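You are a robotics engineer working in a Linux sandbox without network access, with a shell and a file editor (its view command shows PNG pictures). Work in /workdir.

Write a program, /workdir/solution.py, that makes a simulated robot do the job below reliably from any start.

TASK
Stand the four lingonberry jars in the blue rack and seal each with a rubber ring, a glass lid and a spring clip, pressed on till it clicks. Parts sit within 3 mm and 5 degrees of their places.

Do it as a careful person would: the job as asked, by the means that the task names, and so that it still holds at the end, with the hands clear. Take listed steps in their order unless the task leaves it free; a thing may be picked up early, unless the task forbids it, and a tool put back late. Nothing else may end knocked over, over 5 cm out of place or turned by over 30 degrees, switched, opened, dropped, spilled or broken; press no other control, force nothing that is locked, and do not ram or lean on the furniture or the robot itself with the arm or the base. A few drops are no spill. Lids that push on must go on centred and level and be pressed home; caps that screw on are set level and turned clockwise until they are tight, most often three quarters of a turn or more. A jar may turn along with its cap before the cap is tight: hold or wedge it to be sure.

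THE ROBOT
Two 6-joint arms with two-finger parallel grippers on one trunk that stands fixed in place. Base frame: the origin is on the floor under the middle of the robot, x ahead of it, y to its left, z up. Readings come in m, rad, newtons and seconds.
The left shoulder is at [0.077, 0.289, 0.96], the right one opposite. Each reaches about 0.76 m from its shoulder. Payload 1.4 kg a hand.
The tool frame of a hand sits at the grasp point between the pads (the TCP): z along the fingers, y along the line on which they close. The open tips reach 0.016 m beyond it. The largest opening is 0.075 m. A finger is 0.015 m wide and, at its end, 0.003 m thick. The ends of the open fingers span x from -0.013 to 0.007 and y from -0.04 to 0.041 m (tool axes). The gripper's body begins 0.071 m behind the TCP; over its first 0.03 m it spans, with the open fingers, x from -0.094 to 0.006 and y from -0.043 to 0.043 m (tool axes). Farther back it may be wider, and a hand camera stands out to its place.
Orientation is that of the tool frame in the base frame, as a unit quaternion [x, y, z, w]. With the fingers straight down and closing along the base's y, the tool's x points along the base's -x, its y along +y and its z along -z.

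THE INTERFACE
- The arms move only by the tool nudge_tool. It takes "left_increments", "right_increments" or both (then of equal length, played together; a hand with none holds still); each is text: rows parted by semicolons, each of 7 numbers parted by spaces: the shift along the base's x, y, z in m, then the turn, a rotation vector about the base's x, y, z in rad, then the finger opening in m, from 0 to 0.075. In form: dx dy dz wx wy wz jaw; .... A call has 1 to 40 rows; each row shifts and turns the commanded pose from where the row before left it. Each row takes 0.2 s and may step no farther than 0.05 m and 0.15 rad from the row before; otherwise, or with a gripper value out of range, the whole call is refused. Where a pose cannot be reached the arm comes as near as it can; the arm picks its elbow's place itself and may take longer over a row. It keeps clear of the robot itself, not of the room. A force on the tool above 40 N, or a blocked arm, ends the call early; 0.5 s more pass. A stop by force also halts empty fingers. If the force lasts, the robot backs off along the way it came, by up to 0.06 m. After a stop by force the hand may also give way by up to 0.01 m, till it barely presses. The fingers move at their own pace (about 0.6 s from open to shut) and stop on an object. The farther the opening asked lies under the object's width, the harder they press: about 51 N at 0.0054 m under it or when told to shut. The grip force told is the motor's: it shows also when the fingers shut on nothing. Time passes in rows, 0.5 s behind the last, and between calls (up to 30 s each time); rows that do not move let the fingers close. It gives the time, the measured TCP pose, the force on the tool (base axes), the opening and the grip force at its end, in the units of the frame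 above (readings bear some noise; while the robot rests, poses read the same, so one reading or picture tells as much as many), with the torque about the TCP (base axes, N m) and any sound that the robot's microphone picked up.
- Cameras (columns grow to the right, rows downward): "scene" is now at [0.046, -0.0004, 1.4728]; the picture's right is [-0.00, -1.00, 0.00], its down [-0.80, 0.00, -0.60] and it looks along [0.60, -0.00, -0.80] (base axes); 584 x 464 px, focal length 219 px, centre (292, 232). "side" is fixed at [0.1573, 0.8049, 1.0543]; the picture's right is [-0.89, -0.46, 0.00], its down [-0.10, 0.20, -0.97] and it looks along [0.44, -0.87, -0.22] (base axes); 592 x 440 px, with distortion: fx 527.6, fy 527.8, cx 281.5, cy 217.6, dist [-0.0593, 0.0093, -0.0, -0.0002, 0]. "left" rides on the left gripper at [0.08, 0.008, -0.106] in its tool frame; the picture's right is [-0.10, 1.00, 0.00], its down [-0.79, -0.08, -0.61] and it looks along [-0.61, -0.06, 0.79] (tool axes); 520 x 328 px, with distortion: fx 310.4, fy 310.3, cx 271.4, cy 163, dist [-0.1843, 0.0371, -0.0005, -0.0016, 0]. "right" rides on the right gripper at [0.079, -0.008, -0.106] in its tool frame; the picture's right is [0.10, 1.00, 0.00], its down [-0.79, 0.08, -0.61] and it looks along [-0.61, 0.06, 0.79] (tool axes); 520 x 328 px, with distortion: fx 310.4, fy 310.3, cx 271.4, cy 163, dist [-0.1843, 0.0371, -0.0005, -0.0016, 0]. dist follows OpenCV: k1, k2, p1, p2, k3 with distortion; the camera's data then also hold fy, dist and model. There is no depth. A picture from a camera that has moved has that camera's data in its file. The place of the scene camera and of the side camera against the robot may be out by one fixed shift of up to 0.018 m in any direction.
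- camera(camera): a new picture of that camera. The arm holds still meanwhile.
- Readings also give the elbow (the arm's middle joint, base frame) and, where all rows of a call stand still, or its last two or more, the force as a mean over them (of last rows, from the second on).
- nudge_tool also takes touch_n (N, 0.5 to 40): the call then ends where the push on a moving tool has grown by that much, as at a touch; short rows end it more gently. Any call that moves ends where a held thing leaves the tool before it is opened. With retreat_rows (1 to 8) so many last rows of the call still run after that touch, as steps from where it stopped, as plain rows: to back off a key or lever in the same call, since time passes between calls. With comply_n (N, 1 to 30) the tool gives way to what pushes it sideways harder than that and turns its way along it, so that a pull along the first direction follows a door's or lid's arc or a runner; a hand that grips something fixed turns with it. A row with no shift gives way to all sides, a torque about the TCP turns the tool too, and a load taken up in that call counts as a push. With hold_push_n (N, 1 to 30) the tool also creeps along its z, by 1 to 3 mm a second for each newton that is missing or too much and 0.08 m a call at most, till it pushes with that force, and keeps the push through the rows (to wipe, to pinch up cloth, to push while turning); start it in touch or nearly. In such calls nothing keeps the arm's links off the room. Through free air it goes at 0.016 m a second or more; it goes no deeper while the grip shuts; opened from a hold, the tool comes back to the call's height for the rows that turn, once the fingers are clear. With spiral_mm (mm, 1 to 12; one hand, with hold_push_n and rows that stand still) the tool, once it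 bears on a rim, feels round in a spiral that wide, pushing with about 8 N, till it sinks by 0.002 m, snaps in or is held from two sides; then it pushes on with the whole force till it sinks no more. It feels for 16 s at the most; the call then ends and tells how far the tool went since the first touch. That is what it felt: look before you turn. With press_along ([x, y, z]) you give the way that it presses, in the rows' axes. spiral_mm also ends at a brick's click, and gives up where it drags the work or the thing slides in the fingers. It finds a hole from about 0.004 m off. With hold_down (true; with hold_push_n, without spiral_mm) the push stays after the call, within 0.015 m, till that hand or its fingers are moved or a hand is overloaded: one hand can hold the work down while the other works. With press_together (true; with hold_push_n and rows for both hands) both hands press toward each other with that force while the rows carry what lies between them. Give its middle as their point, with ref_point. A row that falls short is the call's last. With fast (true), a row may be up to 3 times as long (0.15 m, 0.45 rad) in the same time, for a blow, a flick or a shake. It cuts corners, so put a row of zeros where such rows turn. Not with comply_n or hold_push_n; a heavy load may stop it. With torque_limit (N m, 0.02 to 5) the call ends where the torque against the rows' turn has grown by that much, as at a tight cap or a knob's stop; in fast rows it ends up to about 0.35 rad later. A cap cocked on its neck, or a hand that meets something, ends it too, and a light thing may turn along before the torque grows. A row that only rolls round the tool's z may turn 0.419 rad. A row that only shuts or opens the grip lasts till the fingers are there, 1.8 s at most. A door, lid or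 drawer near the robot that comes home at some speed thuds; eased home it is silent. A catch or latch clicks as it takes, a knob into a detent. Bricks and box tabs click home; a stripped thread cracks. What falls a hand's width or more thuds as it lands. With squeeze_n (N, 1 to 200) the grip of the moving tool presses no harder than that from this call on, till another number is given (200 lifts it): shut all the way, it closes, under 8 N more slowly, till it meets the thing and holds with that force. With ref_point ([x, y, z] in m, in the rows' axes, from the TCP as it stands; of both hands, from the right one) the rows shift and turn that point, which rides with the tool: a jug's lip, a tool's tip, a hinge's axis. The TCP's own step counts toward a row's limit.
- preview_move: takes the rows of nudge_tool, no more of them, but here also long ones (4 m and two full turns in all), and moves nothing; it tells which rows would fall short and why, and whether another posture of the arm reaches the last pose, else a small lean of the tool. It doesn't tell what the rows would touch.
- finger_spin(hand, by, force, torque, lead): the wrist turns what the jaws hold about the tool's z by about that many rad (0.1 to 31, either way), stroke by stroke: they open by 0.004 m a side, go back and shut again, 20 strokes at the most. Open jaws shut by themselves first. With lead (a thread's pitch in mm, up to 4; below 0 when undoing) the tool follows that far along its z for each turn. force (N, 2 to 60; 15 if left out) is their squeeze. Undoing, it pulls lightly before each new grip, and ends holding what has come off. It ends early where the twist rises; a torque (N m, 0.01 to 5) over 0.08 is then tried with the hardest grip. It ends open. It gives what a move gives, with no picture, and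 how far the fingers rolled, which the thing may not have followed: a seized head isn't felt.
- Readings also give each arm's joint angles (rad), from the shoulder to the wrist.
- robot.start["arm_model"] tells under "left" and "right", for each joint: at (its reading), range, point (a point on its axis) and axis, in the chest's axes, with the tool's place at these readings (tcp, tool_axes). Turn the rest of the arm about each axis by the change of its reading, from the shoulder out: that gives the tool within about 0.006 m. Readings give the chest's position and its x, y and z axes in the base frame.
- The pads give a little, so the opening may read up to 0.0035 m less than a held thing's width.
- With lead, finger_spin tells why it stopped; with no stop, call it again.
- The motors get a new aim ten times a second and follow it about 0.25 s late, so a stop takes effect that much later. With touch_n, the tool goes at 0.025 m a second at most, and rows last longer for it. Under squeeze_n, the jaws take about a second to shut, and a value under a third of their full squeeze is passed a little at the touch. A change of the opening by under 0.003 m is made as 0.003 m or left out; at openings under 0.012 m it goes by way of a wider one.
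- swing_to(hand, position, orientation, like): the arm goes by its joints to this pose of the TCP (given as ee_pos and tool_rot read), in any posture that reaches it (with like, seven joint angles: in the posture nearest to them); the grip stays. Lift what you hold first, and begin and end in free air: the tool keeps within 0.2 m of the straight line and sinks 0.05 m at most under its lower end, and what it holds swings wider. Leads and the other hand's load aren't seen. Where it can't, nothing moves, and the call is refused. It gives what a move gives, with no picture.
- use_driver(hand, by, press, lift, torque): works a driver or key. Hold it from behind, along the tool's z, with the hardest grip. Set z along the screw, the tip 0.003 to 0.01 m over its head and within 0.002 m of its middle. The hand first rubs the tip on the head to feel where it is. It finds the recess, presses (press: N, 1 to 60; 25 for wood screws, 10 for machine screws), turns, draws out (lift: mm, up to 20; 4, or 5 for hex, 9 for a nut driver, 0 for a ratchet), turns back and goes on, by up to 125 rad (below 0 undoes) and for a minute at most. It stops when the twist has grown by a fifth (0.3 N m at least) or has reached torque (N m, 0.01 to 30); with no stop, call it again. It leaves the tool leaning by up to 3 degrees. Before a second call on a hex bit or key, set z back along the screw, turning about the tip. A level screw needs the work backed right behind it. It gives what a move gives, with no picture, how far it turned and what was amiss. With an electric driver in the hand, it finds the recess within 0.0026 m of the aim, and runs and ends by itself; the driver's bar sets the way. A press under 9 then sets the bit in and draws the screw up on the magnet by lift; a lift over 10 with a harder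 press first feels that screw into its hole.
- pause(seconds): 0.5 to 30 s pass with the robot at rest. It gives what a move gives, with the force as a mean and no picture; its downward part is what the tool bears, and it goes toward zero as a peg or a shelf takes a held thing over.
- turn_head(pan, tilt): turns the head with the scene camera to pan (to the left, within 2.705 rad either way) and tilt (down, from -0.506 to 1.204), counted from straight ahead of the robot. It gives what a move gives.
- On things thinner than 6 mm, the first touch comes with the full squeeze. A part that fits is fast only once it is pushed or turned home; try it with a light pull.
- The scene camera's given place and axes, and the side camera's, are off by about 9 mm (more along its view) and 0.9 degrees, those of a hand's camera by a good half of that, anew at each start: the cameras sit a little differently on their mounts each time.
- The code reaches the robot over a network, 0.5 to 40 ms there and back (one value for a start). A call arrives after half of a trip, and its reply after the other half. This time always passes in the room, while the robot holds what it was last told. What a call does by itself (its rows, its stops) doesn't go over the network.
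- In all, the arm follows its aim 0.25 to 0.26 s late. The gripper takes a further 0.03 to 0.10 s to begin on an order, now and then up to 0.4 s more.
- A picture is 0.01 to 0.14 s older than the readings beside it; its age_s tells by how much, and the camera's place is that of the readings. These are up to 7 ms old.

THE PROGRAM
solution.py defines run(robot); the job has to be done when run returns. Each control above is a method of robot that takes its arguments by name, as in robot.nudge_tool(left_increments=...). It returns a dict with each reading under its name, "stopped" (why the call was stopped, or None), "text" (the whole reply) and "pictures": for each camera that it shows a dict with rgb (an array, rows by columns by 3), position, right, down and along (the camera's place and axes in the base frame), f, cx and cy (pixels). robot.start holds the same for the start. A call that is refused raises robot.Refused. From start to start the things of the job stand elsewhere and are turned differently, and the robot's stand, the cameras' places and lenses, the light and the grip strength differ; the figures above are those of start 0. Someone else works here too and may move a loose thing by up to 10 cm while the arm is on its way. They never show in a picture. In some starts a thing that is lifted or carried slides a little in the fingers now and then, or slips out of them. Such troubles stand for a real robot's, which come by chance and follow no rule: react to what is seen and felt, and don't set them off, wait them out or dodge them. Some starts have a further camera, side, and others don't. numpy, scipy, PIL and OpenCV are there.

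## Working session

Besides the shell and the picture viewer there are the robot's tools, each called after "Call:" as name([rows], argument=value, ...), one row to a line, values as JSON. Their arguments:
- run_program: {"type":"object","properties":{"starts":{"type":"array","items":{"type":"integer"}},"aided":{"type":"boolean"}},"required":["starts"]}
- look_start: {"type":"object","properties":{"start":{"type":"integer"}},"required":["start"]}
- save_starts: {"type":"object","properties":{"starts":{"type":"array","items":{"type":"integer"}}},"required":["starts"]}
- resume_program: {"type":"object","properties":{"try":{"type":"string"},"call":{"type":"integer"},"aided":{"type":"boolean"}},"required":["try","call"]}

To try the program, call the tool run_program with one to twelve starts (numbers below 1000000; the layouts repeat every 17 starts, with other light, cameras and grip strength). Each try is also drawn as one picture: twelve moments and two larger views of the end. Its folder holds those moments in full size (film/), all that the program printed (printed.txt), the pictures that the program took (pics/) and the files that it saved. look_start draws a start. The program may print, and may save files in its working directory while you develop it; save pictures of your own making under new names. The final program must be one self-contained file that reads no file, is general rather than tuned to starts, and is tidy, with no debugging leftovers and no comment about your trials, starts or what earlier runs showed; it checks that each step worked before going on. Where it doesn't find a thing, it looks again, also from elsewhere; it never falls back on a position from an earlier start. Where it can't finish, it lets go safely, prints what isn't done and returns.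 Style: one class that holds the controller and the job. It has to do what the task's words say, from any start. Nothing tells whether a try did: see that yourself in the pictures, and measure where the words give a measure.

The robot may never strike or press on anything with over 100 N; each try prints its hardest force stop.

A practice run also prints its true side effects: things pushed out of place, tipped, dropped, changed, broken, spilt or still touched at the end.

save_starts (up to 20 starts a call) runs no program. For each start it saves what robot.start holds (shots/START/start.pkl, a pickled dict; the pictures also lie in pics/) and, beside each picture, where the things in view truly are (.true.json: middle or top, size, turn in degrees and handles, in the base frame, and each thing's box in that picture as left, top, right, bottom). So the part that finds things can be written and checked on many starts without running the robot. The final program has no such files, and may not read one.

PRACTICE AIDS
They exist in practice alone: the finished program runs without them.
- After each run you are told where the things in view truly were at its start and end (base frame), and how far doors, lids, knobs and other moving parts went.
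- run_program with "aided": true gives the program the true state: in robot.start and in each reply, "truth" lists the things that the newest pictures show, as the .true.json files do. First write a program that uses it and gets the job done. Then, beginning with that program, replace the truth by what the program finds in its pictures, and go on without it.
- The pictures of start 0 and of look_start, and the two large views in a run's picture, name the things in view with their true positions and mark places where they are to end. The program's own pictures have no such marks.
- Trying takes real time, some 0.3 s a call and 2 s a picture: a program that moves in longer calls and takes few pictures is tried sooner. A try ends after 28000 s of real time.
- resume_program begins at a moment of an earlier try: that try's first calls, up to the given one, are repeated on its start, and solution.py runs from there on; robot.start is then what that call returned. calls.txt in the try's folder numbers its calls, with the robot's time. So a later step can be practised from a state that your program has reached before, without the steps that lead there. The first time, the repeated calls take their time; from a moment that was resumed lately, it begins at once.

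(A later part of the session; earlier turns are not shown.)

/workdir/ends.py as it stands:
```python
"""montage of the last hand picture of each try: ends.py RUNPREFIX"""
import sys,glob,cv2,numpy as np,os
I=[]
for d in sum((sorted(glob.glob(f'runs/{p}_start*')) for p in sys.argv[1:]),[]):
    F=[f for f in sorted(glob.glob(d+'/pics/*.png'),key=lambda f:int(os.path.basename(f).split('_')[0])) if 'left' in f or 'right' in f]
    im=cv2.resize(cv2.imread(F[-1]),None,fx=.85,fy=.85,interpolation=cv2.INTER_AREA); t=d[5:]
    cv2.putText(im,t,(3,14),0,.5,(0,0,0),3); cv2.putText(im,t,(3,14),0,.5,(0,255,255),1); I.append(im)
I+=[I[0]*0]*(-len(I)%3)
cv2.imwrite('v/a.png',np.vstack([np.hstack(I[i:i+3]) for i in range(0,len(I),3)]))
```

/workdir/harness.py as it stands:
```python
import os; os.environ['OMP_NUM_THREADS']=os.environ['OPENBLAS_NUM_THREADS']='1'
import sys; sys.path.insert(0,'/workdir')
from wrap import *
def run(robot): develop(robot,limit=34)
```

Call:
run_program(starts=[204,205,206,207,209,210], aided=false)

```text
start 204: the program ran to its end; ended at 1217 s after 801 calls; force stops 0; side effects: none; picture: runs/073_start204/film.png
truly, at the start (base frame, m): preserving rack middle [0.513, -0.068, 0.759], turned -87.0 degrees; lingonberry jar middle [0.678, 0.33, 0.768], turned 80.0 degrees; rubber ring middle [0.56, 0.13, 0.767], turned -90.0 degrees; glass lid middle [0.64, 0.208, 0.746], turned -118.0 degrees; lingonberry jar middle [0.636, -0.449, 0.776], turned 135.0 degrees; rubber ring middle [0.551, -0.249, 0.767], turned -87.0 degrees; glass lid middle [0.578, -0.322, 0.756], turned 74.0 degrees; lingonberry jar middle [0.392, 0.347, 0.786], turned -90.0 degrees; rubber ring middle [0.39, 0.13, 0.767], turned -90.0 degrees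; glass lid middle [0.475, 0.33, 0.756], turned -90.0 degrees; lingonberry jar middle [0.393, -0.459, 0.786], turned -87.0 degrees; rubber ring middle [0.381, -0.259, 0.767], turned -87.0 degrees; glass lid middle [0.478, -0.454, 0.756], turned -87.0 degrees; spring clip middle [0.468, 0.217, 0.772], turned 122.0 degrees; spring clip middle [0.472, -0.251, 0.772], turned -62.0 degrees; spring clip middle [0.359, 0.205, 0.77], turned -115.0 degrees
truly, at the end (base frame, m): preserving rack middle [0.513, -0.068, 0.759], turned -87.0 degrees; lingonberry jar middle [0.461, -0.021, 0.784], turned -14.0 degrees; rubber ring middle [0.461, -0.021, 0.813], turned -101.0 degrees; glass lid middle [0.56, -0.017, 0.821], turned -113.0 degrees; lingonberry jar middle [0.565, -0.116, 0.784], turned 172.0 degrees; rubber ring middle [0.564, -0.116, 0.813], turned -61.0 degrees; glass lid middle [0.466, -0.119, 0.821], turned 128.0 degrees; lingonberry jar middle [0.56, -0.017, 0.784], turned -132.0 degrees; rubber ring middle [0.559, -0.017, 0.813], turned -98.0 degrees; glass lid middle [0.461, -0.021, 0.821], turned -119.0 degrees; lingonberry jar middle [0.466, -0.12, 0.784], turned -38.0 degrees; rubber ring middle [0.467, -0.12, 0.813], turned -79.0 degrees; glass lid middle [0.564, -0.116, 0.821], turned -61.0 degrees; spring clip middle [0.454, -0.022, 0.826], turned 94.0 degrees; spring clip middle [0.57, -0.111, 0.826], turned -47.0 degrees; spring clip middle [0.563, -0.022, 0.826], turned -146.0 degrees
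the lid is not where it was
the lid is not where it was
the lid is not in the hand
Well 1: jar sealed
Well 2: jar sealed
Well 3: jar sealed
Well 4: jar sealed

start 205: the program ran to its end; ended at 1034 s after 674 calls; force stops 0; side effects: none; picture: runs/073_start205/film.png
truly, at the start (base frame, m): preserving rack middle [0.395, -0.014, 0.759], turned -100.0 degrees; lingonberry jar middle [0.47, 0.406, 0.786], turned -69.0 degrees; rubber ring middle [0.46, 0.18, 0.767], turned -90.0 degrees; glass lid middle [0.499, 0.248, 0.756], turned 28.0 degrees; lingonberry jar middle [0.476, -0.397, 0.786], turned 101.0 degrees; rubber ring middle [0.46, -0.2, 0.767], turned -90.0 degrees; glass lid middle [0.496, -0.264, 0.756], turned 50.0 degrees; lingonberry jar middle [0.352, 0.49, 0.768], turned 1.0 degrees; rubber ring middle [0.29, 0.18, 0.767], turned -90.0 degrees; glass lid middle [0.361, 0.161, 0.756], turned 85.0 degrees; lingonberry jar middle [0.272, -0.379, 0.786], turned 162.0 degrees; rubber ring middle [0.29, -0.2, 0.767], turned -90.0 degrees; glass lid middle [0.375, -0.4, 0.756], turned -90.0 degrees; spring clip middle [0.4, 0.286, 0.772], turned 87.0 degrees; spring clip middle [0.381, -0.197, 0.772], turned -65.0 degrees; spring clip middle [0.283, 0.303, 0.772], turned -13.0 degrees
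truly, at the end (base frame, m): preserving rack middle [0.395, -0.014, 0.759], turned -100.0 degrees; lingonberry jar middle [0.354, 0.043, 0.784], turned -125.0 degrees; rubber ring middle [0.453, 0.027, 0.813], turned -87.0 degrees; glass lid middle [0.454, 0.026, 0.821], turned -14.0 degrees; lingonberry jar middle [0.337, -0.054, 0.784], turned 158.0 degrees; rubber ring middle [0.437, -0.074, 0.813], turned -80.0 degrees; glass lid middle [0.338, -0.054, 0.821], turned 117.0 degrees; lingonberry jar middle [0.453, 0.026, 0.784], turned -63.0 degrees; rubber ring middle [0.354, 0.043, 0.813], turned -114.0 degrees; glass lid middle [0.355, 0.044, 0.821], turned 68.0 degrees; lingonberry jar middle [0.436, -0.073, 0.784], turned -99.0 degrees; rubber ring middle [0.337, -0.054, 0.813], turned -88.0 degrees; glass lid middle [0.436, -0.073, 0.821], turned -38.0 degrees; spring clip middle [0.333, -0.049, 0.826], turned 36.0 degrees; spring clip middle [0.358, 0.049, 0.826], turned -33.0 degrees; spring clip middle [0.452, 0.033, 0.826], turned 11.0 degrees
Well 1: jar sealed
Well 2: jar sealed
Well 3: jar sealed
Well 4: jar sealed

start 206: the program ran to its end; ended at 1220 s after 780 calls; force stops 0; side effects: none; picture: runs/073_start206/film.png
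truly, at the start (base frame, m): preserving rack middle [0.43, 0.096, 0.759], turned -98.0 degrees; lingonberry jar middle [0.557, 0.508, 0.786], turned -81.0 degrees; rubber ring middle [0.553, 0.289, 0.767], turned -93.0 degrees; glass lid middle [0.539, 0.41, 0.756], turned 178.0 degrees; lingonberry jar middle [0.573, -0.301, 0.786], turned -111.0 degrees; rubber ring middle [0.56, -0.1, 0.767], turned -90.0 degrees; glass lid middle [0.619, -0.207, 0.753], turned 161.0 degrees; lingonberry jar middle [0.358, 0.506, 0.786], turned 0.0 degrees; rubber ring middle [0.383, 0.298, 0.767], turned -93.0 degrees; glass lid middle [0.479, 0.493, 0.756], turned -93.0 degrees; lingonberry jar middle [0.384, -0.411, 0.768], turned -173.0 degrees; rubber ring middle [0.39, -0.1, 0.767], turned -90.0 degrees; glass lid middle [0.475, -0.3, 0.756], turned -90.0 degrees; spring clip middle [0.474, 0.293, 0.772], turned -93.0 degrees; spring clip middle [0.439, -0.212, 0.772], turned 176.0 degrees; spring clip middle [0.354, 0.42, 0.77], turned -73.0 degrees
truly, at the end (base frame, m): preserving rack middle [0.43, 0.096, 0.759], turned -98.0 degrees; lingonberry jar middle [0.387, 0.152, 0.784], turned -111.0 degrees; rubber ring middle [0.473, 0.04, 0.813], turned -131.0 degrees; glass lid middle [0.472, 0.04, 0.821], turned 145.0 degrees; lingonberry jar middle [0.472, 0.04, 0.784], turned -73.0 degrees; rubber ring middle [0.375, 0.053, 0.813], turned -79.0 degrees; glass lid middle [0.387, 0.152, 0.821], turned -150.0 degrees; lingonberry jar middle [0.487, 0.139, 0.784], turned -58.0 degrees; rubber ring middle [0.488, 0.139, 0.813], turned -123.0 degrees; glass lid middle [0.487, 0.138, 0.821], turned -118.0 degrees; lingonberry jar middle [0.374, 0.053, 0.784], turned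 40.0 degrees; rubber ring middle [0.387, 0.152, 0.813], turned -50.0 degrees; glass lid middle [0.375, 0.054, 0.821], turned -11.0 degrees; spring clip middle [0.393, 0.149, 0.826], turned -119.0 degrees; spring clip middle [0.378, 0.047, 0.826], turned -152.0 degrees; spring clip middle [0.493, 0.135, 0.826], turned -118.0 degrees
the lid is not where it was
the lid is not where it was
Well 1: jar sealed
Well 2: jar sealed
Well 3: jar sealed
Well 4: jar sealed

start 207: the program ran to its end; ended at 1062 s after 690 calls; force stops 0; side effects: none; picture: runs/073_start207/film.png
truly, at the start (base frame, m): preserving rack middle [0.401, 0.039, 0.759], turned -87.0 degrees; lingonberry jar middle [0.522, 0.457, 0.776], turned -79.0 degrees; rubber ring middle [0.465, 0.236, 0.767], turned -84.0 degrees; glass lid middle [0.497, 0.327, 0.756], turned 147.0 degrees; lingonberry jar middle [0.451, -0.343, 0.786], turned -88.0 degrees; rubber ring middle [0.444, -0.143, 0.767], turned -88.0 degrees; glass lid middle [0.564, -0.249, 0.746], turned 127.0 degrees; lingonberry jar middle [0.29, 0.437, 0.786], turned 92.0 degrees; rubber ring middle [0.296, 0.22, 0.767], turned -84.0 degrees; glass lid middle [0.383, 0.454, 0.756], turned -149.0 degrees; lingonberry jar middle [0.256, -0.455, 0.768], turned -6.0 degrees; rubber ring middle [0.274, -0.149, 0.767], turned -88.0 degrees; glass lid middle [0.356, -0.362, 0.756], turned 104.0 degrees; spring clip middle [0.387, 0.229, 0.772], turned -84.0 degrees; spring clip middle [0.367, -0.197, 0.772], turned 6.0 degrees; spring clip middle [0.307, 0.334, 0.772], turned 87.0 degrees
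truly, at the end (base frame, m): preserving rack middle [0.401, 0.039, 0.759], turned -87.0 degrees; lingonberry jar middle [0.454, -0.008, 0.784], turned -124.0 degrees; rubber ring middle [0.455, -0.008, 0.813], turned -173.0 degrees; glass lid middle [0.449, 0.091, 0.821], turned 114.0 degrees; lingonberry jar middle [0.354, -0.013, 0.784], turned -37.0 degrees; rubber ring middle [0.355, -0.013, 0.813], turned -54.0 degrees; glass lid middle [0.454, -0.007, 0.821], turned 158.0 degrees; lingonberry jar middle [0.449, 0.092, 0.784], turned -3.0 degrees; rubber ring middle [0.347, 0.086, 0.813], turned -114.0 degrees; glass lid middle [0.347, 0.086, 0.821], turned 144.0 degrees; lingonberry jar middle [0.348, 0.086, 0.784], turned 61.0 degrees; rubber ring middle [0.449, 0.092, 0.813], turned -28.0 degrees; glass lid middle [0.355, -0.013, 0.821], turned 160.0 degrees; spring clip middle [0.455, 0.091, 0.826], turned -101.0 degrees; spring clip middle [0.451, -0.002, 0.826], turned 26.0 degrees; spring clip middle [0.347, 0.093, 0.826], turned 11.0 degrees
Well 1: jar sealed
Well 2: jar sealed
Well 3: jar sealed
Well 4: jar sealed

start 209: the program ran to its end; ended at 1155 s after 741 calls; force stops 0; side effects: none; picture: runs/073_start209/film.png
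truly, at the start (base frame, m): preserving rack middle [0.268, -0.004, 0.759], turned -93.0 degrees; lingonberry jar middle [0.49, 0.381, 0.781], turned 136.0 degrees; rubber ring middle [0.421, 0.188, 0.767], turned -90.0 degrees; glass lid middle [0.448, 0.28, 0.756], turned -141.0 degrees; lingonberry jar middle [0.526, -0.393, 0.768], turned -97.0 degrees; rubber ring middle [0.41, -0.2, 0.767], turned -90.0 degrees; glass lid middle [0.365, -0.308, 0.756], turned 81.0 degrees; lingonberry jar middle [0.285, 0.372, 0.786], turned -179.0 degrees; rubber ring middle [0.251, 0.186, 0.767], turned -90.0 degrees; glass lid middle [0.367, 0.393, 0.756], turned -101.0 degrees; lingonberry jar middle [0.279, -0.441, 0.786], turned 178.0 degrees; rubber ring middle [0.24, -0.2, 0.767], turned -90.0 degrees; glass lid middle [0.371, -0.417, 0.756], turned 93.0 degrees; spring clip middle [0.343, 0.187, 0.772], turned -90.0 degrees; spring clip middle [0.331, -0.197, 0.772], turned -65.0 degrees; spring clip middle [0.252, 0.269, 0.772], turned 68.0 degrees
truly, at the end (base frame, m): preserving rack middle [0.268, -0.004, 0.759], turned -93.0 degrees; lingonberry jar middle [0.321, 0.043, 0.784], turned 96.0 degrees; rubber ring middle [0.217, -0.051, 0.813], turned -118.0 degrees; glass lid middle [0.321, 0.043, 0.821], turned 177.0 degrees; lingonberry jar middle [0.316, -0.056, 0.784], turned -68.0 degrees; rubber ring middle [0.22, 0.049, 0.813], turned -31.0 degrees; glass lid middle [0.316, -0.056, 0.821], turned 127.0 degrees; lingonberry jar middle [0.221, 0.048, 0.784], turned 134.0 degrees; rubber ring middle [0.321, 0.044, 0.813], turned -73.0 degrees; glass lid middle [0.22, 0.048, 0.821], turned -140.0 degrees; lingonberry jar middle [0.216, -0.051, 0.784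], turned -133.0 degrees; rubber ring middle [0.316, -0.055, 0.813], turned -114.0 degrees; glass lid middle [0.217, -0.05, 0.821], turned -172.0 degrees; spring clip middle [0.327, 0.041, 0.826], turned -112.0 degrees; spring clip middle [0.321, -0.051, 0.826], turned -40.0 degrees; spring clip middle [0.214, 0.046, 0.826], turned 109.0 degrees
the jar is not in the hand
the lid is not where it was
the lid is not where it was
Well 1: jar sealed
Well 2: jar sealed
Well 3: jar sealed
Well 4: jar sealed

start 210: the program ran to its end; ended at 1236 s after 791 calls; force stops 0; side effects: none; picture: runs/073_start210/film.png
truly, at the start (base frame, m): preserving rack middle [0.425, -0.11, 0.759], turned 82.0 degrees; lingonberry jar middle [0.602, 0.298, 0.776], turned -112.0 degrees; rubber ring middle [0.504, 0.114, 0.767], turned -84.0 degrees; glass lid middle [0.517, 0.202, 0.756], turned 169.0 degrees; lingonberry jar middle [0.494, -0.5, 0.786], turned -90.0 degrees; rubber ring middle [0.492, -0.3, 0.767], turned -90.0 degrees; glass lid middle [0.407, -0.402, 0.756], turned 53.0 degrees; lingonberry jar middle [0.314, 0.296, 0.786], turned -84.0 degrees; rubber ring middle [0.335, 0.097, 0.767], turned -84.0 degrees; glass lid middle [0.399, 0.304, 0.756], turned -84.0 degrees; lingonberry jar middle [0.28, -0.615, 0.768], turned -6.0 degrees; rubber ring middle [0.322, -0.302, 0.767], turned -90.0 degrees; glass lid middle [0.409, -0.501, 0.756], turned -90.0 degrees; spring clip middle [0.426, 0.106, 0.772], turned -84.0 degrees; spring clip middle [0.596, -0.445, 0.762], turned -85.0 degrees; spring clip middle [0.328, 0.202, 0.772], turned -34.0 degrees
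truly, at the end (base frame, m): preserving rack middle [0.425, -0.11, 0.759], turned 82.0 degrees; lingonberry jar middle [0.368, -0.153, 0.784], turned -167.0 degrees; rubber ring middle [0.382, -0.054, 0.813], turned -87.0 degrees; glass lid middle [0.368, -0.153, 0.821], turned 145.0 degrees; lingonberry jar middle [0.467, -0.167, 0.784], turned -45.0 degrees; rubber ring middle [0.468, -0.168, 0.813], turned -77.0 degrees; glass lid middle [0.48, -0.069, 0.821], turned 93.0 degrees; lingonberry jar middle [0.382, -0.054, 0.784], turned -102.0 degrees; rubber ring middle [0.368, -0.154, 0.813], turned -104.0 degrees; glass lid middle [0.383, -0.054, 0.821], turned -133.0 degrees; lingonberry jar middle [0.481, -0.069, 0.784], turned 127.0 degrees; rubber ring middle [0.481, -0.069, 0.813], turned -9.0 degrees; glass lid middle [0.467, -0.166, 0.821], turned -39.0 degrees; spring clip middle [0.374, -0.155, 0.826], turned -106.0 degrees; spring clip middle [0.486, -0.064, 0.826], turned -53.0 degrees; spring clip middle [0.387, -0.05, 0.826], turned -49.0 degrees
the lid is not in the hand
the lid is not where it was
the clip is not in the hand
the clip is not in the hand
the clip is not where it was
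Well 1: jar sealed
Well 2: jar sealed
Well 3: jar sealed
Well 4: jar sealed
```

```bash
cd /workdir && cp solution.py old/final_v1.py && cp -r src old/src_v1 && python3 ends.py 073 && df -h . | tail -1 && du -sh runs
```

```text
/dev/vda        252G   30G   52G  37% /
27G	runs
```

View /workdir/v/a.png

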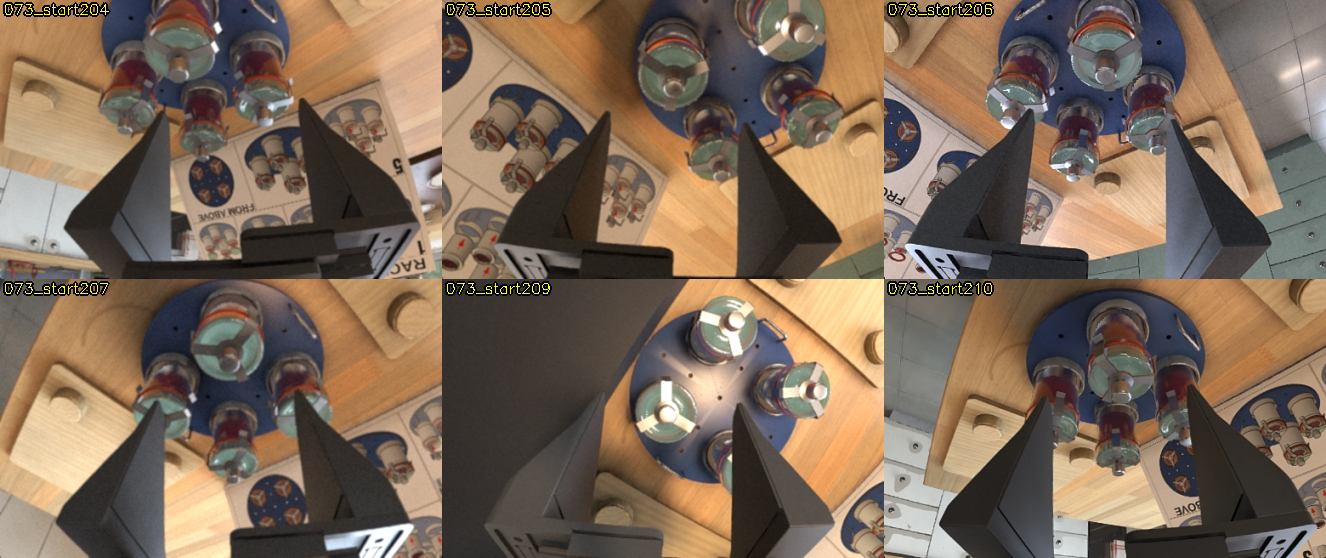

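```bash
cd /workdir && cp harness.py solution.py && cat lq.sh lg.sh
```

```text
#!/bin/bash
# lq.sh run... : only what went other than smoothly
for r in "$@"; do echo "== $r"; awk '/=== step/{h=$0; sub(/plan [0-9.]*s /,"",h); sub(/=== step/,"#",h); split(substr($1,2),a," "); if(n&&a[1]-n>60)print "   (slow: " a[1]-n " calls) " p; n=a[1]; p=h; shown=0; if(/None$/)print h; next}
/stops so far: [0-9]*.\]/{next}
/left the tool|heard: snap/ && !/thud/{next}
/TROUBLE|NOT SEEN|stacks|real|Error|LIMIT|  !|lower False|again None|EXAMINE [a-z]* (crooked|missing)|rack None|jar None/{if(!shown&&!/stacks|real/){print h; shown=1}; print}' runs/$r/out.txt | cut -c1-150; done
#!/bin/bash
# lg.sh run : brief log
grep -E "===|TROUBLE|EXAMINE|NOT SEEN|PINCH|stacks|real|Error|LIMIT|  !|lower False|press" runs/$1/out.txt | grep -v "left the tool\|heard: snap'\]" | sed -e 's/EXAMINE//; s/known /k/; s/plan [0-9.]*s //; s/=== step/#/' | cut -c1-${2:-150}
```

Call:
run_program(starts=[313,314,315,316,317,306,311,322,319,320,321,310], aided=true)

```text
start 313: the program ran to its end; ended at 1224 s after 794 calls; force stops 0; side effects: none; picture: runs/074_start313/film.png
truly, at the start (base frame, m): preserving rack middle [0.443, 0.04, 0.759], turned 80.0 degrees; lingonberry jar middle [0.671, 0.453, 0.768], turned -88.0 degrees; rubber ring middle [0.56, 0.23, 0.767], turned -90.0 degrees; glass lid middle [0.582, 0.334, 0.756], turned -78.0 degrees; lingonberry jar middle [0.655, -0.254, 0.776], turned 142.0 degrees; rubber ring middle [0.56, -0.15, 0.767], turned -90.0 degrees; glass lid middle [0.552, -0.207, 0.756], turned 55.0 degrees; lingonberry jar middle [0.39, 0.43, 0.786], turned -90.0 degrees; rubber ring middle [0.39, 0.23, 0.767], turned -90.0 degrees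; glass lid middle [0.48, 0.477, 0.756], turned 147.0 degrees; lingonberry jar middle [0.348, -0.379, 0.786], turned -6.0 degrees; rubber ring middle [0.39, -0.15, 0.767], turned -90.0 degrees; glass lid middle [0.475, -0.35, 0.756], turned -90.0 degrees; spring clip middle [0.482, 0.23, 0.772], turned -90.0 degrees; spring clip middle [0.577, -0.358, 0.772], turned -63.0 degrees; spring clip middle [0.456, 0.34, 0.772], turned 169.0 degrees
truly, at the end (base frame, m): preserving rack middle [0.443, 0.04, 0.759], turned 80.0 degrees; lingonberry jar middle [0.402, 0.098, 0.784], turned -99.0 degrees; rubber ring middle [0.501, 0.08, 0.813], turned -130.0 degrees; glass lid middle [0.501, 0.081, 0.821], turned -112.0 degrees; lingonberry jar middle [0.501, 0.081, 0.784], turned 178.0 degrees; rubber ring middle [0.485, -0.019, 0.813], turned -91.0 degrees; glass lid middle [0.485, -0.019, 0.821], turned 27.0 degrees; lingonberry jar middle [0.384, 0.0, 0.784], turned -152.0 degrees; rubber ring middle [0.402, 0.097, 0.813], turned -106.0 degrees; glass lid middle [0.403, 0.098, 0.821], turned 51.0 degrees; lingonberry jar middle [0.484, -0.019, 0.784], turned 43.0 degrees; rubber ring middle [0.384, 0.0, 0.813], turned -81.0 degrees; glass lid middle [0.384, 0.001, 0.821], turned -40.0 degrees; spring clip middle [0.409, 0.096, 0.826], turned -110.0 degrees; spring clip middle [0.488, -0.013, 0.826], turned -36.0 degrees; spring clip middle [0.496, 0.076, 0.826], turned 137.0 degrees

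start 314: the program ran to its end; ended at 1207 s after 762 calls; force stops 0; side effects: none; picture: runs/074_start314/film.png
truly, at the start (base frame, m): preserving rack middle [0.389, -0.016, 0.759], turned -85.0 degrees; lingonberry jar middle [0.486, 0.386, 0.786], turned -54.0 degrees; rubber ring middle [0.46, 0.18, 0.767], turned -90.0 degrees; glass lid middle [0.442, 0.301, 0.756], turned 8.0 degrees; lingonberry jar middle [0.559, -0.409, 0.776], turned -148.0 degrees; rubber ring middle [0.441, -0.203, 0.767], turned -87.0 degrees; glass lid middle [0.478, -0.304, 0.756], turned -110.0 degrees; lingonberry jar middle [0.258, 0.407, 0.786], turned 179.0 degrees; rubber ring middle [0.29, 0.18, 0.767], turned -90.0 degrees; glass lid middle [0.369, 0.431, 0.755], turned -68.0 degrees; lingonberry jar middle [0.27, -0.448, 0.786], turned 83.0 degrees; rubber ring middle [0.272, -0.213, 0.767], turned -87.0 degrees; glass lid middle [0.368, -0.408, 0.756], turned -87.0 degrees; spring clip middle [0.38, 0.214, 0.772], turned -96.0 degrees; spring clip middle [0.376, -0.301, 0.772], turned 134.0 degrees; spring clip middle [0.243, 0.3, 0.765], turned 15.0 degrees
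truly, at the end (base frame, m): preserving rack middle [0.389, -0.016, 0.759], turned -85.0 degrees; lingonberry jar middle [0.435, 0.039, 0.784], turned -102.0 degrees; rubber ring middle [0.435, 0.039, 0.813], turned -106.0 degrees; glass lid middle [0.344, -0.069, 0.821], turned -45.0 degrees; lingonberry jar middle [0.444, -0.06, 0.784], turned -119.0 degrees; rubber ring middle [0.344, -0.069, 0.813], turned -60.0 degrees; glass lid middle [0.444, -0.059, 0.821], turned -77.0 degrees; lingonberry jar middle [0.335, 0.03, 0.784], turned 109.0 degrees; rubber ring middle [0.336, 0.03, 0.813], turned -7.0 degrees; glass lid middle [0.436, 0.039, 0.821], turned -144.0 degrees; lingonberry jar middle [0.345, -0.069, 0.784], turned 171.0 degrees; rubber ring middle [0.444, -0.06, 0.813], turned -106.0 degrees; glass lid middle [0.335, 0.03, 0.821], turned -3.0 degrees; spring clip middle [0.441, 0.036, 0.826], turned -116.0 degrees; spring clip middle [0.442, -0.067, 0.826], turned 167.0 degrees; spring clip middle [0.332, 0.035, 0.826], turned 32.0 degrees

start 315: the program ran to its end; ended at 1126 s after 706 calls; force stops 0; side effects: none; picture: runs/074_start315/film.png
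truly, at the start (base frame, m): preserving rack middle [0.476, -0.114, 0.759], turned -95.0 degrees; lingonberry jar middle [0.605, 0.291, 0.786], turned 56.0 degrees; rubber ring middle [0.56, 0.07, 0.767], turned -91.0 degrees; glass lid middle [0.616, 0.168, 0.754], turned -19.0 degrees; lingonberry jar middle [0.635, -0.512, 0.781], turned 87.0 degrees; rubber ring middle [0.551, -0.304, 0.767], turned -87.0 degrees; glass lid middle [0.611, -0.396, 0.754], turned -159.0 degrees; lingonberry jar middle [0.351, 0.315, 0.786], turned 25.0 degrees; rubber ring middle [0.39, 0.073, 0.767], turned -91.0 degrees; glass lid middle [0.478, 0.272, 0.756], turned -91.0 degrees; lingonberry jar middle [0.394, -0.514, 0.786], turned -87.0 degrees; rubber ring middle [0.382, -0.314, 0.767], turned -87.0 degrees; glass lid middle [0.479, -0.509, 0.756], turned -87.0 degrees; spring clip middle [0.482, 0.072, 0.772], turned -91.0 degrees; spring clip middle [0.524, -0.404, 0.772], turned -87.0 degrees; spring clip middle [0.44, 0.165, 0.772], turned -102.0 degrees
truly, at the end (base frame, m): preserving rack middle [0.476, -0.114, 0.759], turned -95.0 degrees; lingonberry jar middle [0.421, -0.16, 0.784], turned 8.0 degrees; rubber ring middle [0.431, -0.059, 0.813], turned -118.0 degrees; glass lid middle [0.53, -0.068, 0.821], turned -27.0 degrees; lingonberry jar middle [0.529, -0.069, 0.784], turned 131.0 degrees; rubber ring middle [0.421, -0.161, 0.813], turned -123.0 degrees; glass lid middle [0.422, -0.16, 0.821], turned -126.0 degrees; lingonberry jar middle [0.431, -0.06, 0.784], turned -22.0 degrees; rubber ring middle [0.529, -0.069, 0.813], turned -101.0 degrees; glass lid middle [0.431, -0.06, 0.821], turned -117.0 degrees; lingonberry jar middle [0.521, -0.168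, 0.784], turned -36.0 degrees; rubber ring middle [0.522, -0.168, 0.813], turned -76.0 degrees; glass lid middle [0.522, -0.168, 0.821], turned -58.0 degrees; spring clip middle [0.536, -0.069, 0.826], turned -92.0 degrees; spring clip middle [0.427, -0.156, 0.826], turned -51.0 degrees; spring clip middle [0.436, -0.064, 0.826], turned -127.0 degrees

start 316: the program ran to its end; ended at 1486 s after 930 calls; force stops 0; side effects: none; picture: runs/074_start316/film.png
truly, at the start (base frame, m): preserving rack middle [0.501, -0.092, 0.759], turned -90.0 degrees; lingonberry jar middle [0.6, 0.308, 0.786], turned 125.0 degrees; rubber ring middle [0.561, 0.094, 0.767], turned -92.0 degrees; glass lid middle [0.583, 0.22, 0.756], turned -175.0 degrees; lingonberry jar middle [0.632, -0.501, 0.776], turned 30.0 degrees; rubber ring middle [0.56, -0.3, 0.767], turned -90.0 degrees; glass lid middle [0.525, -0.515, 0.756], turned -146.0 degrees; lingonberry jar middle [0.392, 0.331, 0.786], turned -118.0 degrees; rubber ring middle [0.391, 0.099, 0.767], turned -92.0 degrees; glass lid middle [0.484, 0.31, 0.756], turned 165.0 degrees; lingonberry jar middle [0.391, -0.613, 0.768], turned 9.0 degrees; rubber ring middle [0.39, -0.3, 0.767], turned -90.0 degrees; glass lid middle [0.667, -0.332, 0.746], turned -102.0 degrees; spring clip middle [0.483, 0.096, 0.772], turned -92.0 degrees; spring clip middle [0.541, -0.395, 0.772], turned 105.0 degrees; spring clip middle [0.462, 0.203, 0.772], turned -26.0 degrees
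truly, at the end (base frame, m): preserving rack middle [0.501, -0.092, 0.759], turned -90.0 degrees; lingonberry jar middle [0.551, -0.042, 0.784], turned 136.0 degrees; rubber ring middle [0.451, -0.04, 0.813], turned -138.0 degrees; glass lid middle [0.552, -0.042, 0.821], turned -171.0 degrees; lingonberry jar middle [0.551, -0.142, 0.784], turned 23.0 degrees; rubber ring middle [0.451, -0.141, 0.813], turned -12.0 degrees; glass lid middle [0.452, -0.141, 0.821], turned -99.0 degrees; lingonberry jar middle [0.451, -0.04, 0.784], turned -165.0 degrees; rubber ring middle [0.552, -0.042, 0.813], turned -114.0 degrees; glass lid middle [0.451, -0.04, 0.821], turned 122.0 degrees; lingonberry jar middle [0.451, -0.141, 0.784], turned 172.0 degrees; rubber ring middle [0.552, -0.143, 0.813], turned -94.0 degrees; glass lid middle [0.552, -0.143, 0.821], turned -80.0 degrees; spring clip middle [0.558, -0.044, 0.826], turned -106.0 degrees; spring clip middle [0.447, -0.146, 0.826], turned 138.0 degrees; spring clip middle [0.456, -0.036, 0.826], turned -52.0 degrees

start 317: the program ran to its end; ended at 1169 s after 729 calls; force stops 0; side effects: none; picture: runs/074_start317/film.png
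truly, at the start (base frame, m): preserving rack middle [0.406, -0.072, 0.759], turned -88.0 degrees; lingonberry jar middle [0.573, 0.343, 0.768], turned 89.0 degrees; rubber ring middle [0.46, 0.13, 0.767], turned -90.0 degrees; glass lid middle [0.462, 0.251, 0.756], turned 0.0 degrees; lingonberry jar middle [0.485, -0.449, 0.786], turned 75.0 degrees; rubber ring middle [0.46, -0.25, 0.767], turned -90.0 degrees; glass lid middle [0.477, -0.365, 0.756], turned 1.0 degrees; lingonberry jar middle [0.246, 0.373, 0.786], turned -53.0 degrees; rubber ring middle [0.29, 0.13, 0.767], turned -90.0 degrees; glass lid middle [0.391, 0.347, 0.756], turned 5.0 degrees; lingonberry jar middle [0.257, -0.434, 0.786], turned 99.0 degrees; rubber ring middle [0.29, -0.25, 0.767], turned -90.0 degrees; glass lid middle [0.381, -0.361, 0.756], turned 88.0 degrees; spring clip middle [0.382, 0.13, 0.772], turned -90.0 degrees; spring clip middle [0.381, -0.247, 0.772], turned -65.0 degrees; spring clip middle [0.276, 0.243, 0.772], turned 106.0 degrees
truly, at the end (base frame, m): preserving rack middle [0.406, -0.072, 0.759], turned -88.0 degrees; lingonberry jar middle [0.455, -0.02, 0.784], turned 59.0 degrees; rubber ring middle [0.355, -0.024, 0.813], turned -109.0 degrees; glass lid middle [0.355, -0.024, 0.821], turned -38.0 degrees; lingonberry jar middle [0.458, -0.121, 0.784], turned 120.0 degrees; rubber ring middle [0.357, -0.123, 0.813], turned -89.0 degrees; glass lid middle [0.357, -0.123, 0.821], turned 41.0 degrees; lingonberry jar middle [0.355, -0.023, 0.784], turned -126.0 degrees; rubber ring middle [0.455, -0.02, 0.813], turned -108.0 degrees; glass lid middle [0.455, -0.021, 0.821], turned -40.0 degrees; lingonberry jar middle [0.357, -0.123, 0.784],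 turned 166.0 degrees; rubber ring middle [0.458, -0.12, 0.813], turned -103.0 degrees; glass lid middle [0.459, -0.12, 0.821], turned 139.0 degrees; spring clip middle [0.461, -0.021, 0.826], turned -98.0 degrees; spring clip middle [0.361, -0.118, 0.826], turned -44.0 degrees; spring clip middle [0.349, -0.027, 0.826], turned 122.0 degrees

start 306: the program ran to its end; ended at 1362 s after 849 calls; force stops 0; side effects: none; picture: runs/074_start306/film.png
truly, at the start (base frame, m): preserving rack middle [0.513, -0.068, 0.759], turned -87.0 degrees; lingonberry jar middle [0.678, 0.33, 0.768], turned 80.0 degrees; rubber ring middle [0.56, 0.13, 0.767], turned -90.0 degrees; glass lid middle [0.64, 0.208, 0.746], turned -118.0 degrees; lingonberry jar middle [0.636, -0.449, 0.776], turned 135.0 degrees; rubber ring middle [0.551, -0.249, 0.767], turned -87.0 degrees; glass lid middle [0.578, -0.322, 0.756], turned 74.0 degrees; lingonberry jar middle [0.392, 0.347, 0.786], turned -90.0 degrees; rubber ring middle [0.39, 0.13, 0.767], turned -90.0 degrees; glass lid middle [0.475, 0.33, 0.756], turned -90.0 degrees; lingonberry jar middle [0.393, -0.459, 0.786], turned -87.0 degrees; rubber ring middle [0.381, -0.259, 0.767], turned -87.0 degrees; glass lid middle [0.478, -0.454, 0.756], turned -87.0 degrees; spring clip middle [0.468, 0.217, 0.772], turned 122.0 degrees; spring clip middle [0.472, -0.251, 0.772], turned -62.0 degrees; spring clip middle [0.359, 0.205, 0.77], turned -115.0 degrees
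truly, at the end (base frame, m): preserving rack middle [0.513, -0.068, 0.759], turned -87.0 degrees; lingonberry jar middle [0.56, -0.016, 0.784], turned 3.0 degrees; rubber ring middle [0.462, -0.021, 0.813], turned -76.0 degrees; glass lid middle [0.56, -0.016, 0.821], turned -111.0 degrees; lingonberry jar middle [0.565, -0.116, 0.784], turned 170.0 degrees; rubber ring middle [0.566, -0.116, 0.813], turned -46.0 degrees; glass lid middle [0.465, -0.12, 0.821], turned 116.0 degrees; lingonberry jar middle [0.461, -0.021, 0.784], turned -135.0 degrees; rubber ring middle [0.56, -0.016, 0.813], turned -139.0 degrees; glass lid middle [0.462, -0.02, 0.821], turned -118.0 degrees; lingonberry jar middle [0.466, -0.12, 0.784], turned -41.0 degrees; rubber ring middle [0.466, -0.12, 0.813], turned -42.0 degrees; glass lid middle [0.566, -0.117, 0.821], turned -61.0 degrees; spring clip middle [0.455, -0.022, 0.826], turned 94.0 degrees; spring clip middle [0.57, -0.112, 0.826], turned -47.0 degrees; spring clip middle [0.563, -0.022, 0.826], turned -145.0 degrees

start 311: the program ran to its end; ended at 1336 s after 842 calls; force stops 0; side effects: none; picture: runs/074_start311/film.png
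truly, at the start (base frame, m): preserving rack middle [0.268, -0.004, 0.759], turned -93.0 degrees; lingonberry jar middle [0.49, 0.381, 0.781], turned 136.0 degrees; rubber ring middle [0.421, 0.188, 0.767], turned -90.0 degrees; glass lid middle [0.448, 0.28, 0.756], turned -141.0 degrees; lingonberry jar middle [0.526, -0.393, 0.768], turned -97.0 degrees; rubber ring middle [0.41, -0.2, 0.767], turned -90.0 degrees; glass lid middle [0.365, -0.308, 0.756], turned 81.0 degrees; lingonberry jar middle [0.285, 0.372, 0.786], turned -179.0 degrees; rubber ring middle [0.251, 0.186, 0.767], turned -90.0 degrees; glass lid middle [0.367, 0.393, 0.756], turned -101.0 degrees; lingonberry jar middle [0.279, -0.441, 0.786], turned 178.0 degrees; rubber ring middle [0.24, -0.2, 0.767], turned -90.0 degrees; glass lid middle [0.371, -0.417, 0.756], turned 93.0 degrees; spring clip middle [0.343, 0.187, 0.772], turned -90.0 degrees; spring clip middle [0.331, -0.197, 0.772], turned -65.0 degrees; spring clip middle [0.252, 0.269, 0.772], turned 68.0 degrees
truly, at the end (base frame, m): preserving rack middle [0.268, -0.004, 0.759], turned -93.0 degrees; lingonberry jar middle [0.32, 0.043, 0.784], turned 95.0 degrees; rubber ring middle [0.215, -0.052, 0.813], turned -147.0 degrees; glass lid middle [0.32, 0.043, 0.821], turned 177.0 degrees; lingonberry jar middle [0.315, -0.055, 0.784], turned -70.0 degrees; rubber ring middle [0.221, 0.048, 0.813], turned -29.0 degrees; glass lid middle [0.315, -0.056, 0.821], turned 127.0 degrees; lingonberry jar middle [0.221, 0.048, 0.784], turned 134.0 degrees; rubber ring middle [0.32, 0.043, 0.813], turned -68.0 degrees; glass lid middle [0.221, 0.048, 0.821], turned -117.0 degrees; lingonberry jar middle [0.215, -0.052, 0.784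], turned -135.0 degrees; rubber ring middle [0.315, -0.056, 0.813], turned 36.0 degrees; glass lid middle [0.215, -0.051, 0.821], turned -173.0 degrees; spring clip middle [0.321, -0.059, 0.826], turned -122.0 degrees; spring clip middle [0.324, 0.049, 0.826], turned -33.0 degrees; spring clip middle [0.215, 0.046, 0.826], turned 108.0 degrees

start 322: the program ran to its end; ended at 1128 s after 716 calls; force stops 0; side effects: none; picture: runs/074_start322/film.png
truly, at the start (base frame, m): preserving rack middle [0.428, -0.056, 0.759], turned -94.0 degrees; lingonberry jar middle [0.504, 0.357, 0.786], turned 86.0 degrees; rubber ring middle [0.51, 0.13, 0.767], turned -90.0 degrees; glass lid middle [0.586, 0.226, 0.746], turned 31.0 degrees; lingonberry jar middle [0.51, -0.45, 0.786], turned -90.0 degrees; rubber ring middle [0.51, -0.25, 0.767], turned -90.0 degrees; glass lid middle [0.558, -0.341, 0.756], turned 165.0 degrees; lingonberry jar middle [0.477, 0.224, 0.786], turned -122.0 degrees; rubber ring middle [0.34, 0.13, 0.767], turned -90.0 degrees; glass lid middle [0.299, 0.357, 0.755], turned -39.0 degrees; lingonberry jar middle [0.371, -0.561, 0.768], turned 170.0 degrees; rubber ring middle [0.34, -0.25, 0.767], turned -90.0 degrees; glass lid middle [0.62, -0.433, 0.746], turned -84.0 degrees; spring clip middle [0.434, 0.114, 0.772], turned -99.0 degrees; spring clip middle [0.431, -0.247, 0.772], turned -65.0 degrees; spring clip middle [0.341, 0.223, 0.772], turned -88.0 degrees
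truly, at the end (base frame, m): preserving rack middle [0.428, -0.056, 0.759], turned -94.0 degrees; lingonberry jar middle [0.481, -0.009, 0.784], turned 39.0 degrees; rubber ring middle [0.383, -0.004, 0.813], turned -120.0 degrees; glass lid middle [0.375, -0.102, 0.821], turned -15.0 degrees; lingonberry jar middle [0.376, -0.103, 0.784], turned -32.0 degrees; rubber ring middle [0.477, -0.109, 0.813], turned -89.0 degrees; glass lid middle [0.481, -0.008, 0.821], turned -154.0 degrees; lingonberry jar middle [0.382, -0.004, 0.784], turned -154.0 degrees; rubber ring middle [0.481, -0.008, 0.813], turned -110.0 degrees; glass lid middle [0.383, -0.005, 0.821], turned -22.0 degrees; lingonberry jar middle [0.476, -0.109, 0.784], turned -145.0 degrees; rubber ring middle [0.376, -0.103, 0.813], turned -87.0 degrees; glass lid middle [0.477, -0.109, 0.821], turned -61.0 degrees; spring clip middle [0.487, -0.011, 0.826], turned -108.0 degrees; spring clip middle [0.481, -0.105, 0.826], turned -48.0 degrees; spring clip middle [0.389, -0.007, 0.826], turned -115.0 degrees

start 319: the program ran to its end; ended at 1071 s after 672 calls; force stops 0; side effects: none; picture: runs/074_start319/film.png
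truly, at the start (base frame, m): preserving rack middle [0.445, -0.052, 0.759], turned -87.0 degrees; lingonberry jar middle [0.51, 0.33, 0.786], turned -90.0 degrees; rubber ring middle [0.51, 0.13, 0.767], turned -90.0 degrees; glass lid middle [0.626, 0.264, 0.746], turned -54.0 degrees; lingonberry jar middle [0.601, -0.464, 0.776], turned 119.0 degrees; rubber ring middle [0.49, -0.256, 0.767], turned -87.0 degrees; glass lid middle [0.547, -0.34, 0.755], turned 77.0 degrees; lingonberry jar middle [0.303, 0.23, 0.786], turned -20.0 degrees; rubber ring middle [0.34, 0.13, 0.767], turned -90.0 degrees; glass lid middle [0.425, 0.33, 0.756], turned -90.0 degrees; lingonberry jar middle [0.289, -0.445, 0.786], turned 11.0 degrees; rubber ring middle [0.32, -0.267, 0.767], turned -87.0 degrees; glass lid middle [0.43, -0.367, 0.756], turned 12.0 degrees; spring clip middle [0.321, 0.373, 0.765], turned -13.0 degrees; spring clip middle [0.411, -0.258, 0.772], turned -62.0 degrees; spring clip middle [0.402, 0.223, 0.772], turned 26.0 degrees
truly, at the end (base frame, m): preserving rack middle [0.445, -0.052, 0.759], turned -87.0 degrees; lingonberry jar middle [0.492, 0.001, 0.784], turned -129.0 degrees; rubber ring middle [0.492, 0.001, 0.813], turned -122.0 degrees; glass lid middle [0.493, 0.001, 0.821], turned -85.0 degrees; lingonberry jar middle [0.497, -0.099, 0.784], turned 161.0 degrees; rubber ring middle [0.497, -0.099, 0.813], turned -87.0 degrees; glass lid middle [0.498, -0.099, 0.821], turned 107.0 degrees; lingonberry jar middle [0.393, -0.005, 0.784], turned -48.0 degrees; rubber ring middle [0.393, -0.005, 0.813], turned -102.0 degrees; glass lid middle [0.393, -0.006, 0.821], turned -154.0 degrees; lingonberry jar middle [0.398, -0.104, 0.784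], turned 105.0 degrees; rubber ring middle [0.398, -0.104, 0.813], turned 37.0 degrees; glass lid middle [0.398, -0.104, 0.821], turned 55.0 degrees; spring clip middle [0.4, -0.006, 0.826], turned -104.0 degrees; spring clip middle [0.502, -0.094, 0.826], turned -42.0 degrees; spring clip middle [0.492, 0.008, 0.826], turned 3.0 degrees

start 320: the program ran to its end; ended at 1176 s after 718 calls; force stops 0; side effects: none; picture: runs/074_start320/film.png
truly, at the start (base frame, m): preserving rack middle [0.479, -0.063, 0.759], turned 179.0 degrees; lingonberry jar middle [0.558, 0.339, 0.786], turned -87.0 degrees; rubber ring middle [0.569, 0.139, 0.767], turned -87.0 degrees; glass lid middle [0.616, 0.251, 0.754], turned -20.0 degrees; lingonberry jar middle [0.576, -0.407, 0.786], turned -91.0 degrees; rubber ring middle [0.566, -0.264, 0.767], turned -88.0 degrees; glass lid middle [0.489, -0.373, 0.756], turned 95.0 degrees; lingonberry jar middle [0.378, 0.445, 0.768], turned 0.0 degrees; rubber ring middle [0.399, 0.13, 0.767], turned -87.0 degrees; glass lid middle [0.473, 0.335, 0.756], turned -87.0 degrees; lingonberry jar middle [0.369, -0.394, 0.786], turned -158.0 degrees; rubber ring middle [0.396, -0.269, 0.767], turned -88.0 degrees; glass lid middle [0.486, -0.467, 0.756], turned -88.0 degrees; spring clip middle [0.47, 0.237, 0.772], turned -162.0 degrees; spring clip middle [0.487, -0.264, 0.772], turned -63.0 degrees; spring clip middle [0.359, 0.256, 0.77], turned -142.0 degrees
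truly, at the end (base frame, m): preserving rack middle [0.479, -0.063, 0.759], turned 179.0 degrees; lingonberry jar middle [0.53, -0.015, 0.784], turned -123.0 degrees; rubber ring middle [0.43, -0.011, 0.813], turned -84.0 degrees; glass lid middle [0.53, -0.015, 0.821], turned -47.0 degrees; lingonberry jar middle [0.529, -0.114, 0.784], turned -26.0 degrees; rubber ring middle [0.529, -0.114, 0.813], turned -83.0 degrees; glass lid middle [0.43, -0.114, 0.821], turned 159.0 degrees; lingonberry jar middle [0.43, -0.012, 0.784], turned -105.0 degrees; rubber ring middle [0.53, -0.015, 0.813], turned -110.0 degrees; glass lid middle [0.43, -0.011, 0.821], turned -176.0 degrees; lingonberry jar middle [0.429, -0.113, 0.784], turned -113.0 degrees; rubber ring middle [0.429, -0.114, 0.813], turned -76.0 degrees; glass lid middle [0.53, -0.115, 0.821], turned -46.0 degrees; spring clip middle [0.427, -0.12, 0.826], turned 157.0 degrees; spring clip middle [0.534, -0.11, 0.826], turned -46.0 degrees; spring clip middle [0.43, -0.019, 0.826], turned -177.0 degrees

start 321: the program ran to its end; ended at 1249 s after 776 calls; force stops 0; side effects: none; picture: runs/074_start321/film.png
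truly, at the start (base frame, m): preserving rack middle [0.504, 0.046, 0.759], turned -91.0 degrees; lingonberry jar middle [0.558, 0.454, 0.786], turned 3.0 degrees; rubber ring middle [0.538, 0.239, 0.767], turned -95.0 degrees; glass lid middle [0.651, 0.381, 0.746], turned -41.0 degrees; lingonberry jar middle [0.56, -0.35, 0.786], turned -90.0 degrees; rubber ring middle [0.56, -0.15, 0.767], turned -90.0 degrees; glass lid middle [0.671, -0.334, 0.746], turned 119.0 degrees; lingonberry jar middle [0.366, 0.483, 0.786], turned -34.0 degrees; rubber ring middle [0.369, 0.254, 0.767], turned -95.0 degrees; glass lid middle [0.471, 0.446, 0.756], turned -95.0 degrees; lingonberry jar middle [0.381, -0.379, 0.786], turned 114.0 degrees; rubber ring middle [0.39, -0.15, 0.767], turned -90.0 degrees; glass lid middle [0.496, -0.272, 0.756], turned -2.0 degrees; spring clip middle [0.46, 0.246, 0.772], turned -95.0 degrees; spring clip middle [0.481, -0.147, 0.772], turned -65.0 degrees; spring clip middle [0.36, 0.367, 0.772], turned 144.0 degrees
truly, at the end (base frame, m): preserving rack middle [0.504, 0.046, 0.759], turned -91.0 degrees; lingonberry jar middle [0.554, 0.095, 0.784], turned -36.0 degrees; rubber ring middle [0.455, 0.097, 0.813], turned -135.0 degrees; glass lid middle [0.555, 0.096, 0.821], turned -71.0 degrees; lingonberry jar middle [0.552, -0.004, 0.784], turned -54.0 degrees; rubber ring middle [0.553, -0.005, 0.813], turned -64.0 degrees; glass lid middle [0.552, -0.005, 0.821], turned 154.0 degrees; lingonberry jar middle [0.455, 0.097, 0.784], turned -94.0 degrees; rubber ring middle [0.554, 0.095, 0.813], turned -118.0 degrees; glass lid middle [0.455, 0.096, 0.821], turned -142.0 degrees; lingonberry jar middle [0.453, -0.003, 0.784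], turned 164.0 degrees; rubber ring middle [0.454, -0.003, 0.813], turned -32.0 degrees; glass lid middle [0.454, -0.002, 0.821], turned 30.0 degrees; spring clip middle [0.461, 0.094, 0.826], turned -114.0 degrees; spring clip middle [0.459, 0.001, 0.826], turned -51.0 degrees; spring clip middle [0.548, 0.093, 0.826], turned 108.0 degrees

start 310: the program ran to its end; ended at 1162 s after 714 calls; force stops 0; side effects: none; picture: runs/074_start310/film.png
truly, at the start (base frame, m): preserving rack middle [0.392, -0.046, 0.759], turned -90.0 degrees; lingonberry jar middle [0.577, 0.333, 0.768], turned -89.0 degrees; rubber ring middle [0.46, 0.13, 0.767], turned -90.0 degrees; glass lid middle [0.517, 0.169, 0.754], turned -93.0 degrees; lingonberry jar middle [0.378, -0.377, 0.786], turned -88.0 degrees; rubber ring middle [0.463, -0.257, 0.767], turned -89.0 degrees; glass lid middle [0.495, -0.374, 0.756], turned 70.0 degrees; lingonberry jar middle [0.29, 0.368, 0.786], turned 150.0 degrees; rubber ring middle [0.29, 0.13, 0.767], turned -90.0 degrees; glass lid middle [0.263, 0.251, 0.756], turned 130.0 degrees; lingonberry jar middle [0.269, -0.493, 0.786], turned 31.0 degrees; rubber ring middle [0.293, -0.26, 0.767], turned -89.0 degrees; glass lid middle [0.53, -0.458, 0.753], turned 17.0 degrees; spring clip middle [0.382, 0.13, 0.772], turned -90.0 degrees; spring clip middle [0.437, -0.463, 0.772], turned -151.0 degrees; spring clip middle [0.372, 0.237, 0.772], turned -136.0 degrees
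truly, at the end (base frame, m): preserving rack middle [0.392, -0.046, 0.759], turned -90.0 degrees; lingonberry jar middle [0.443, 0.004, 0.784], turned -156.0 degrees; rubber ring middle [0.442, 0.004, 0.813], turned -116.0 degrees; glass lid middle [0.443, 0.004, 0.821], turned -132.0 degrees; lingonberry jar middle [0.443, -0.094, 0.784], turned -45.0 degrees; rubber ring middle [0.344, -0.095, 0.813], turned -72.0 degrees; glass lid middle [0.343, -0.094, 0.821], turned 86.0 degrees; lingonberry jar middle [0.342, 0.003, 0.784], turned 87.0 degrees; rubber ring middle [0.443, -0.094, 0.813], turned -101.0 degrees; glass lid middle [0.343, 0.003, 0.821], turned 157.0 degrees; lingonberry jar middle [0.343, -0.095, 0.784], turned 140.0 degrees; rubber ring middle [0.343, 0.003, 0.813], turned -52.0 degrees; glass lid middle [0.444, -0.095, 0.821], turned 51.0 degrees; spring clip middle [0.449, 0.003, 0.826], turned -98.0 degrees; spring clip middle [0.35, -0.095, 0.826], turned -92.0 degrees; spring clip middle [0.344, -0.003, 0.826], turned -169.0 degrees
```

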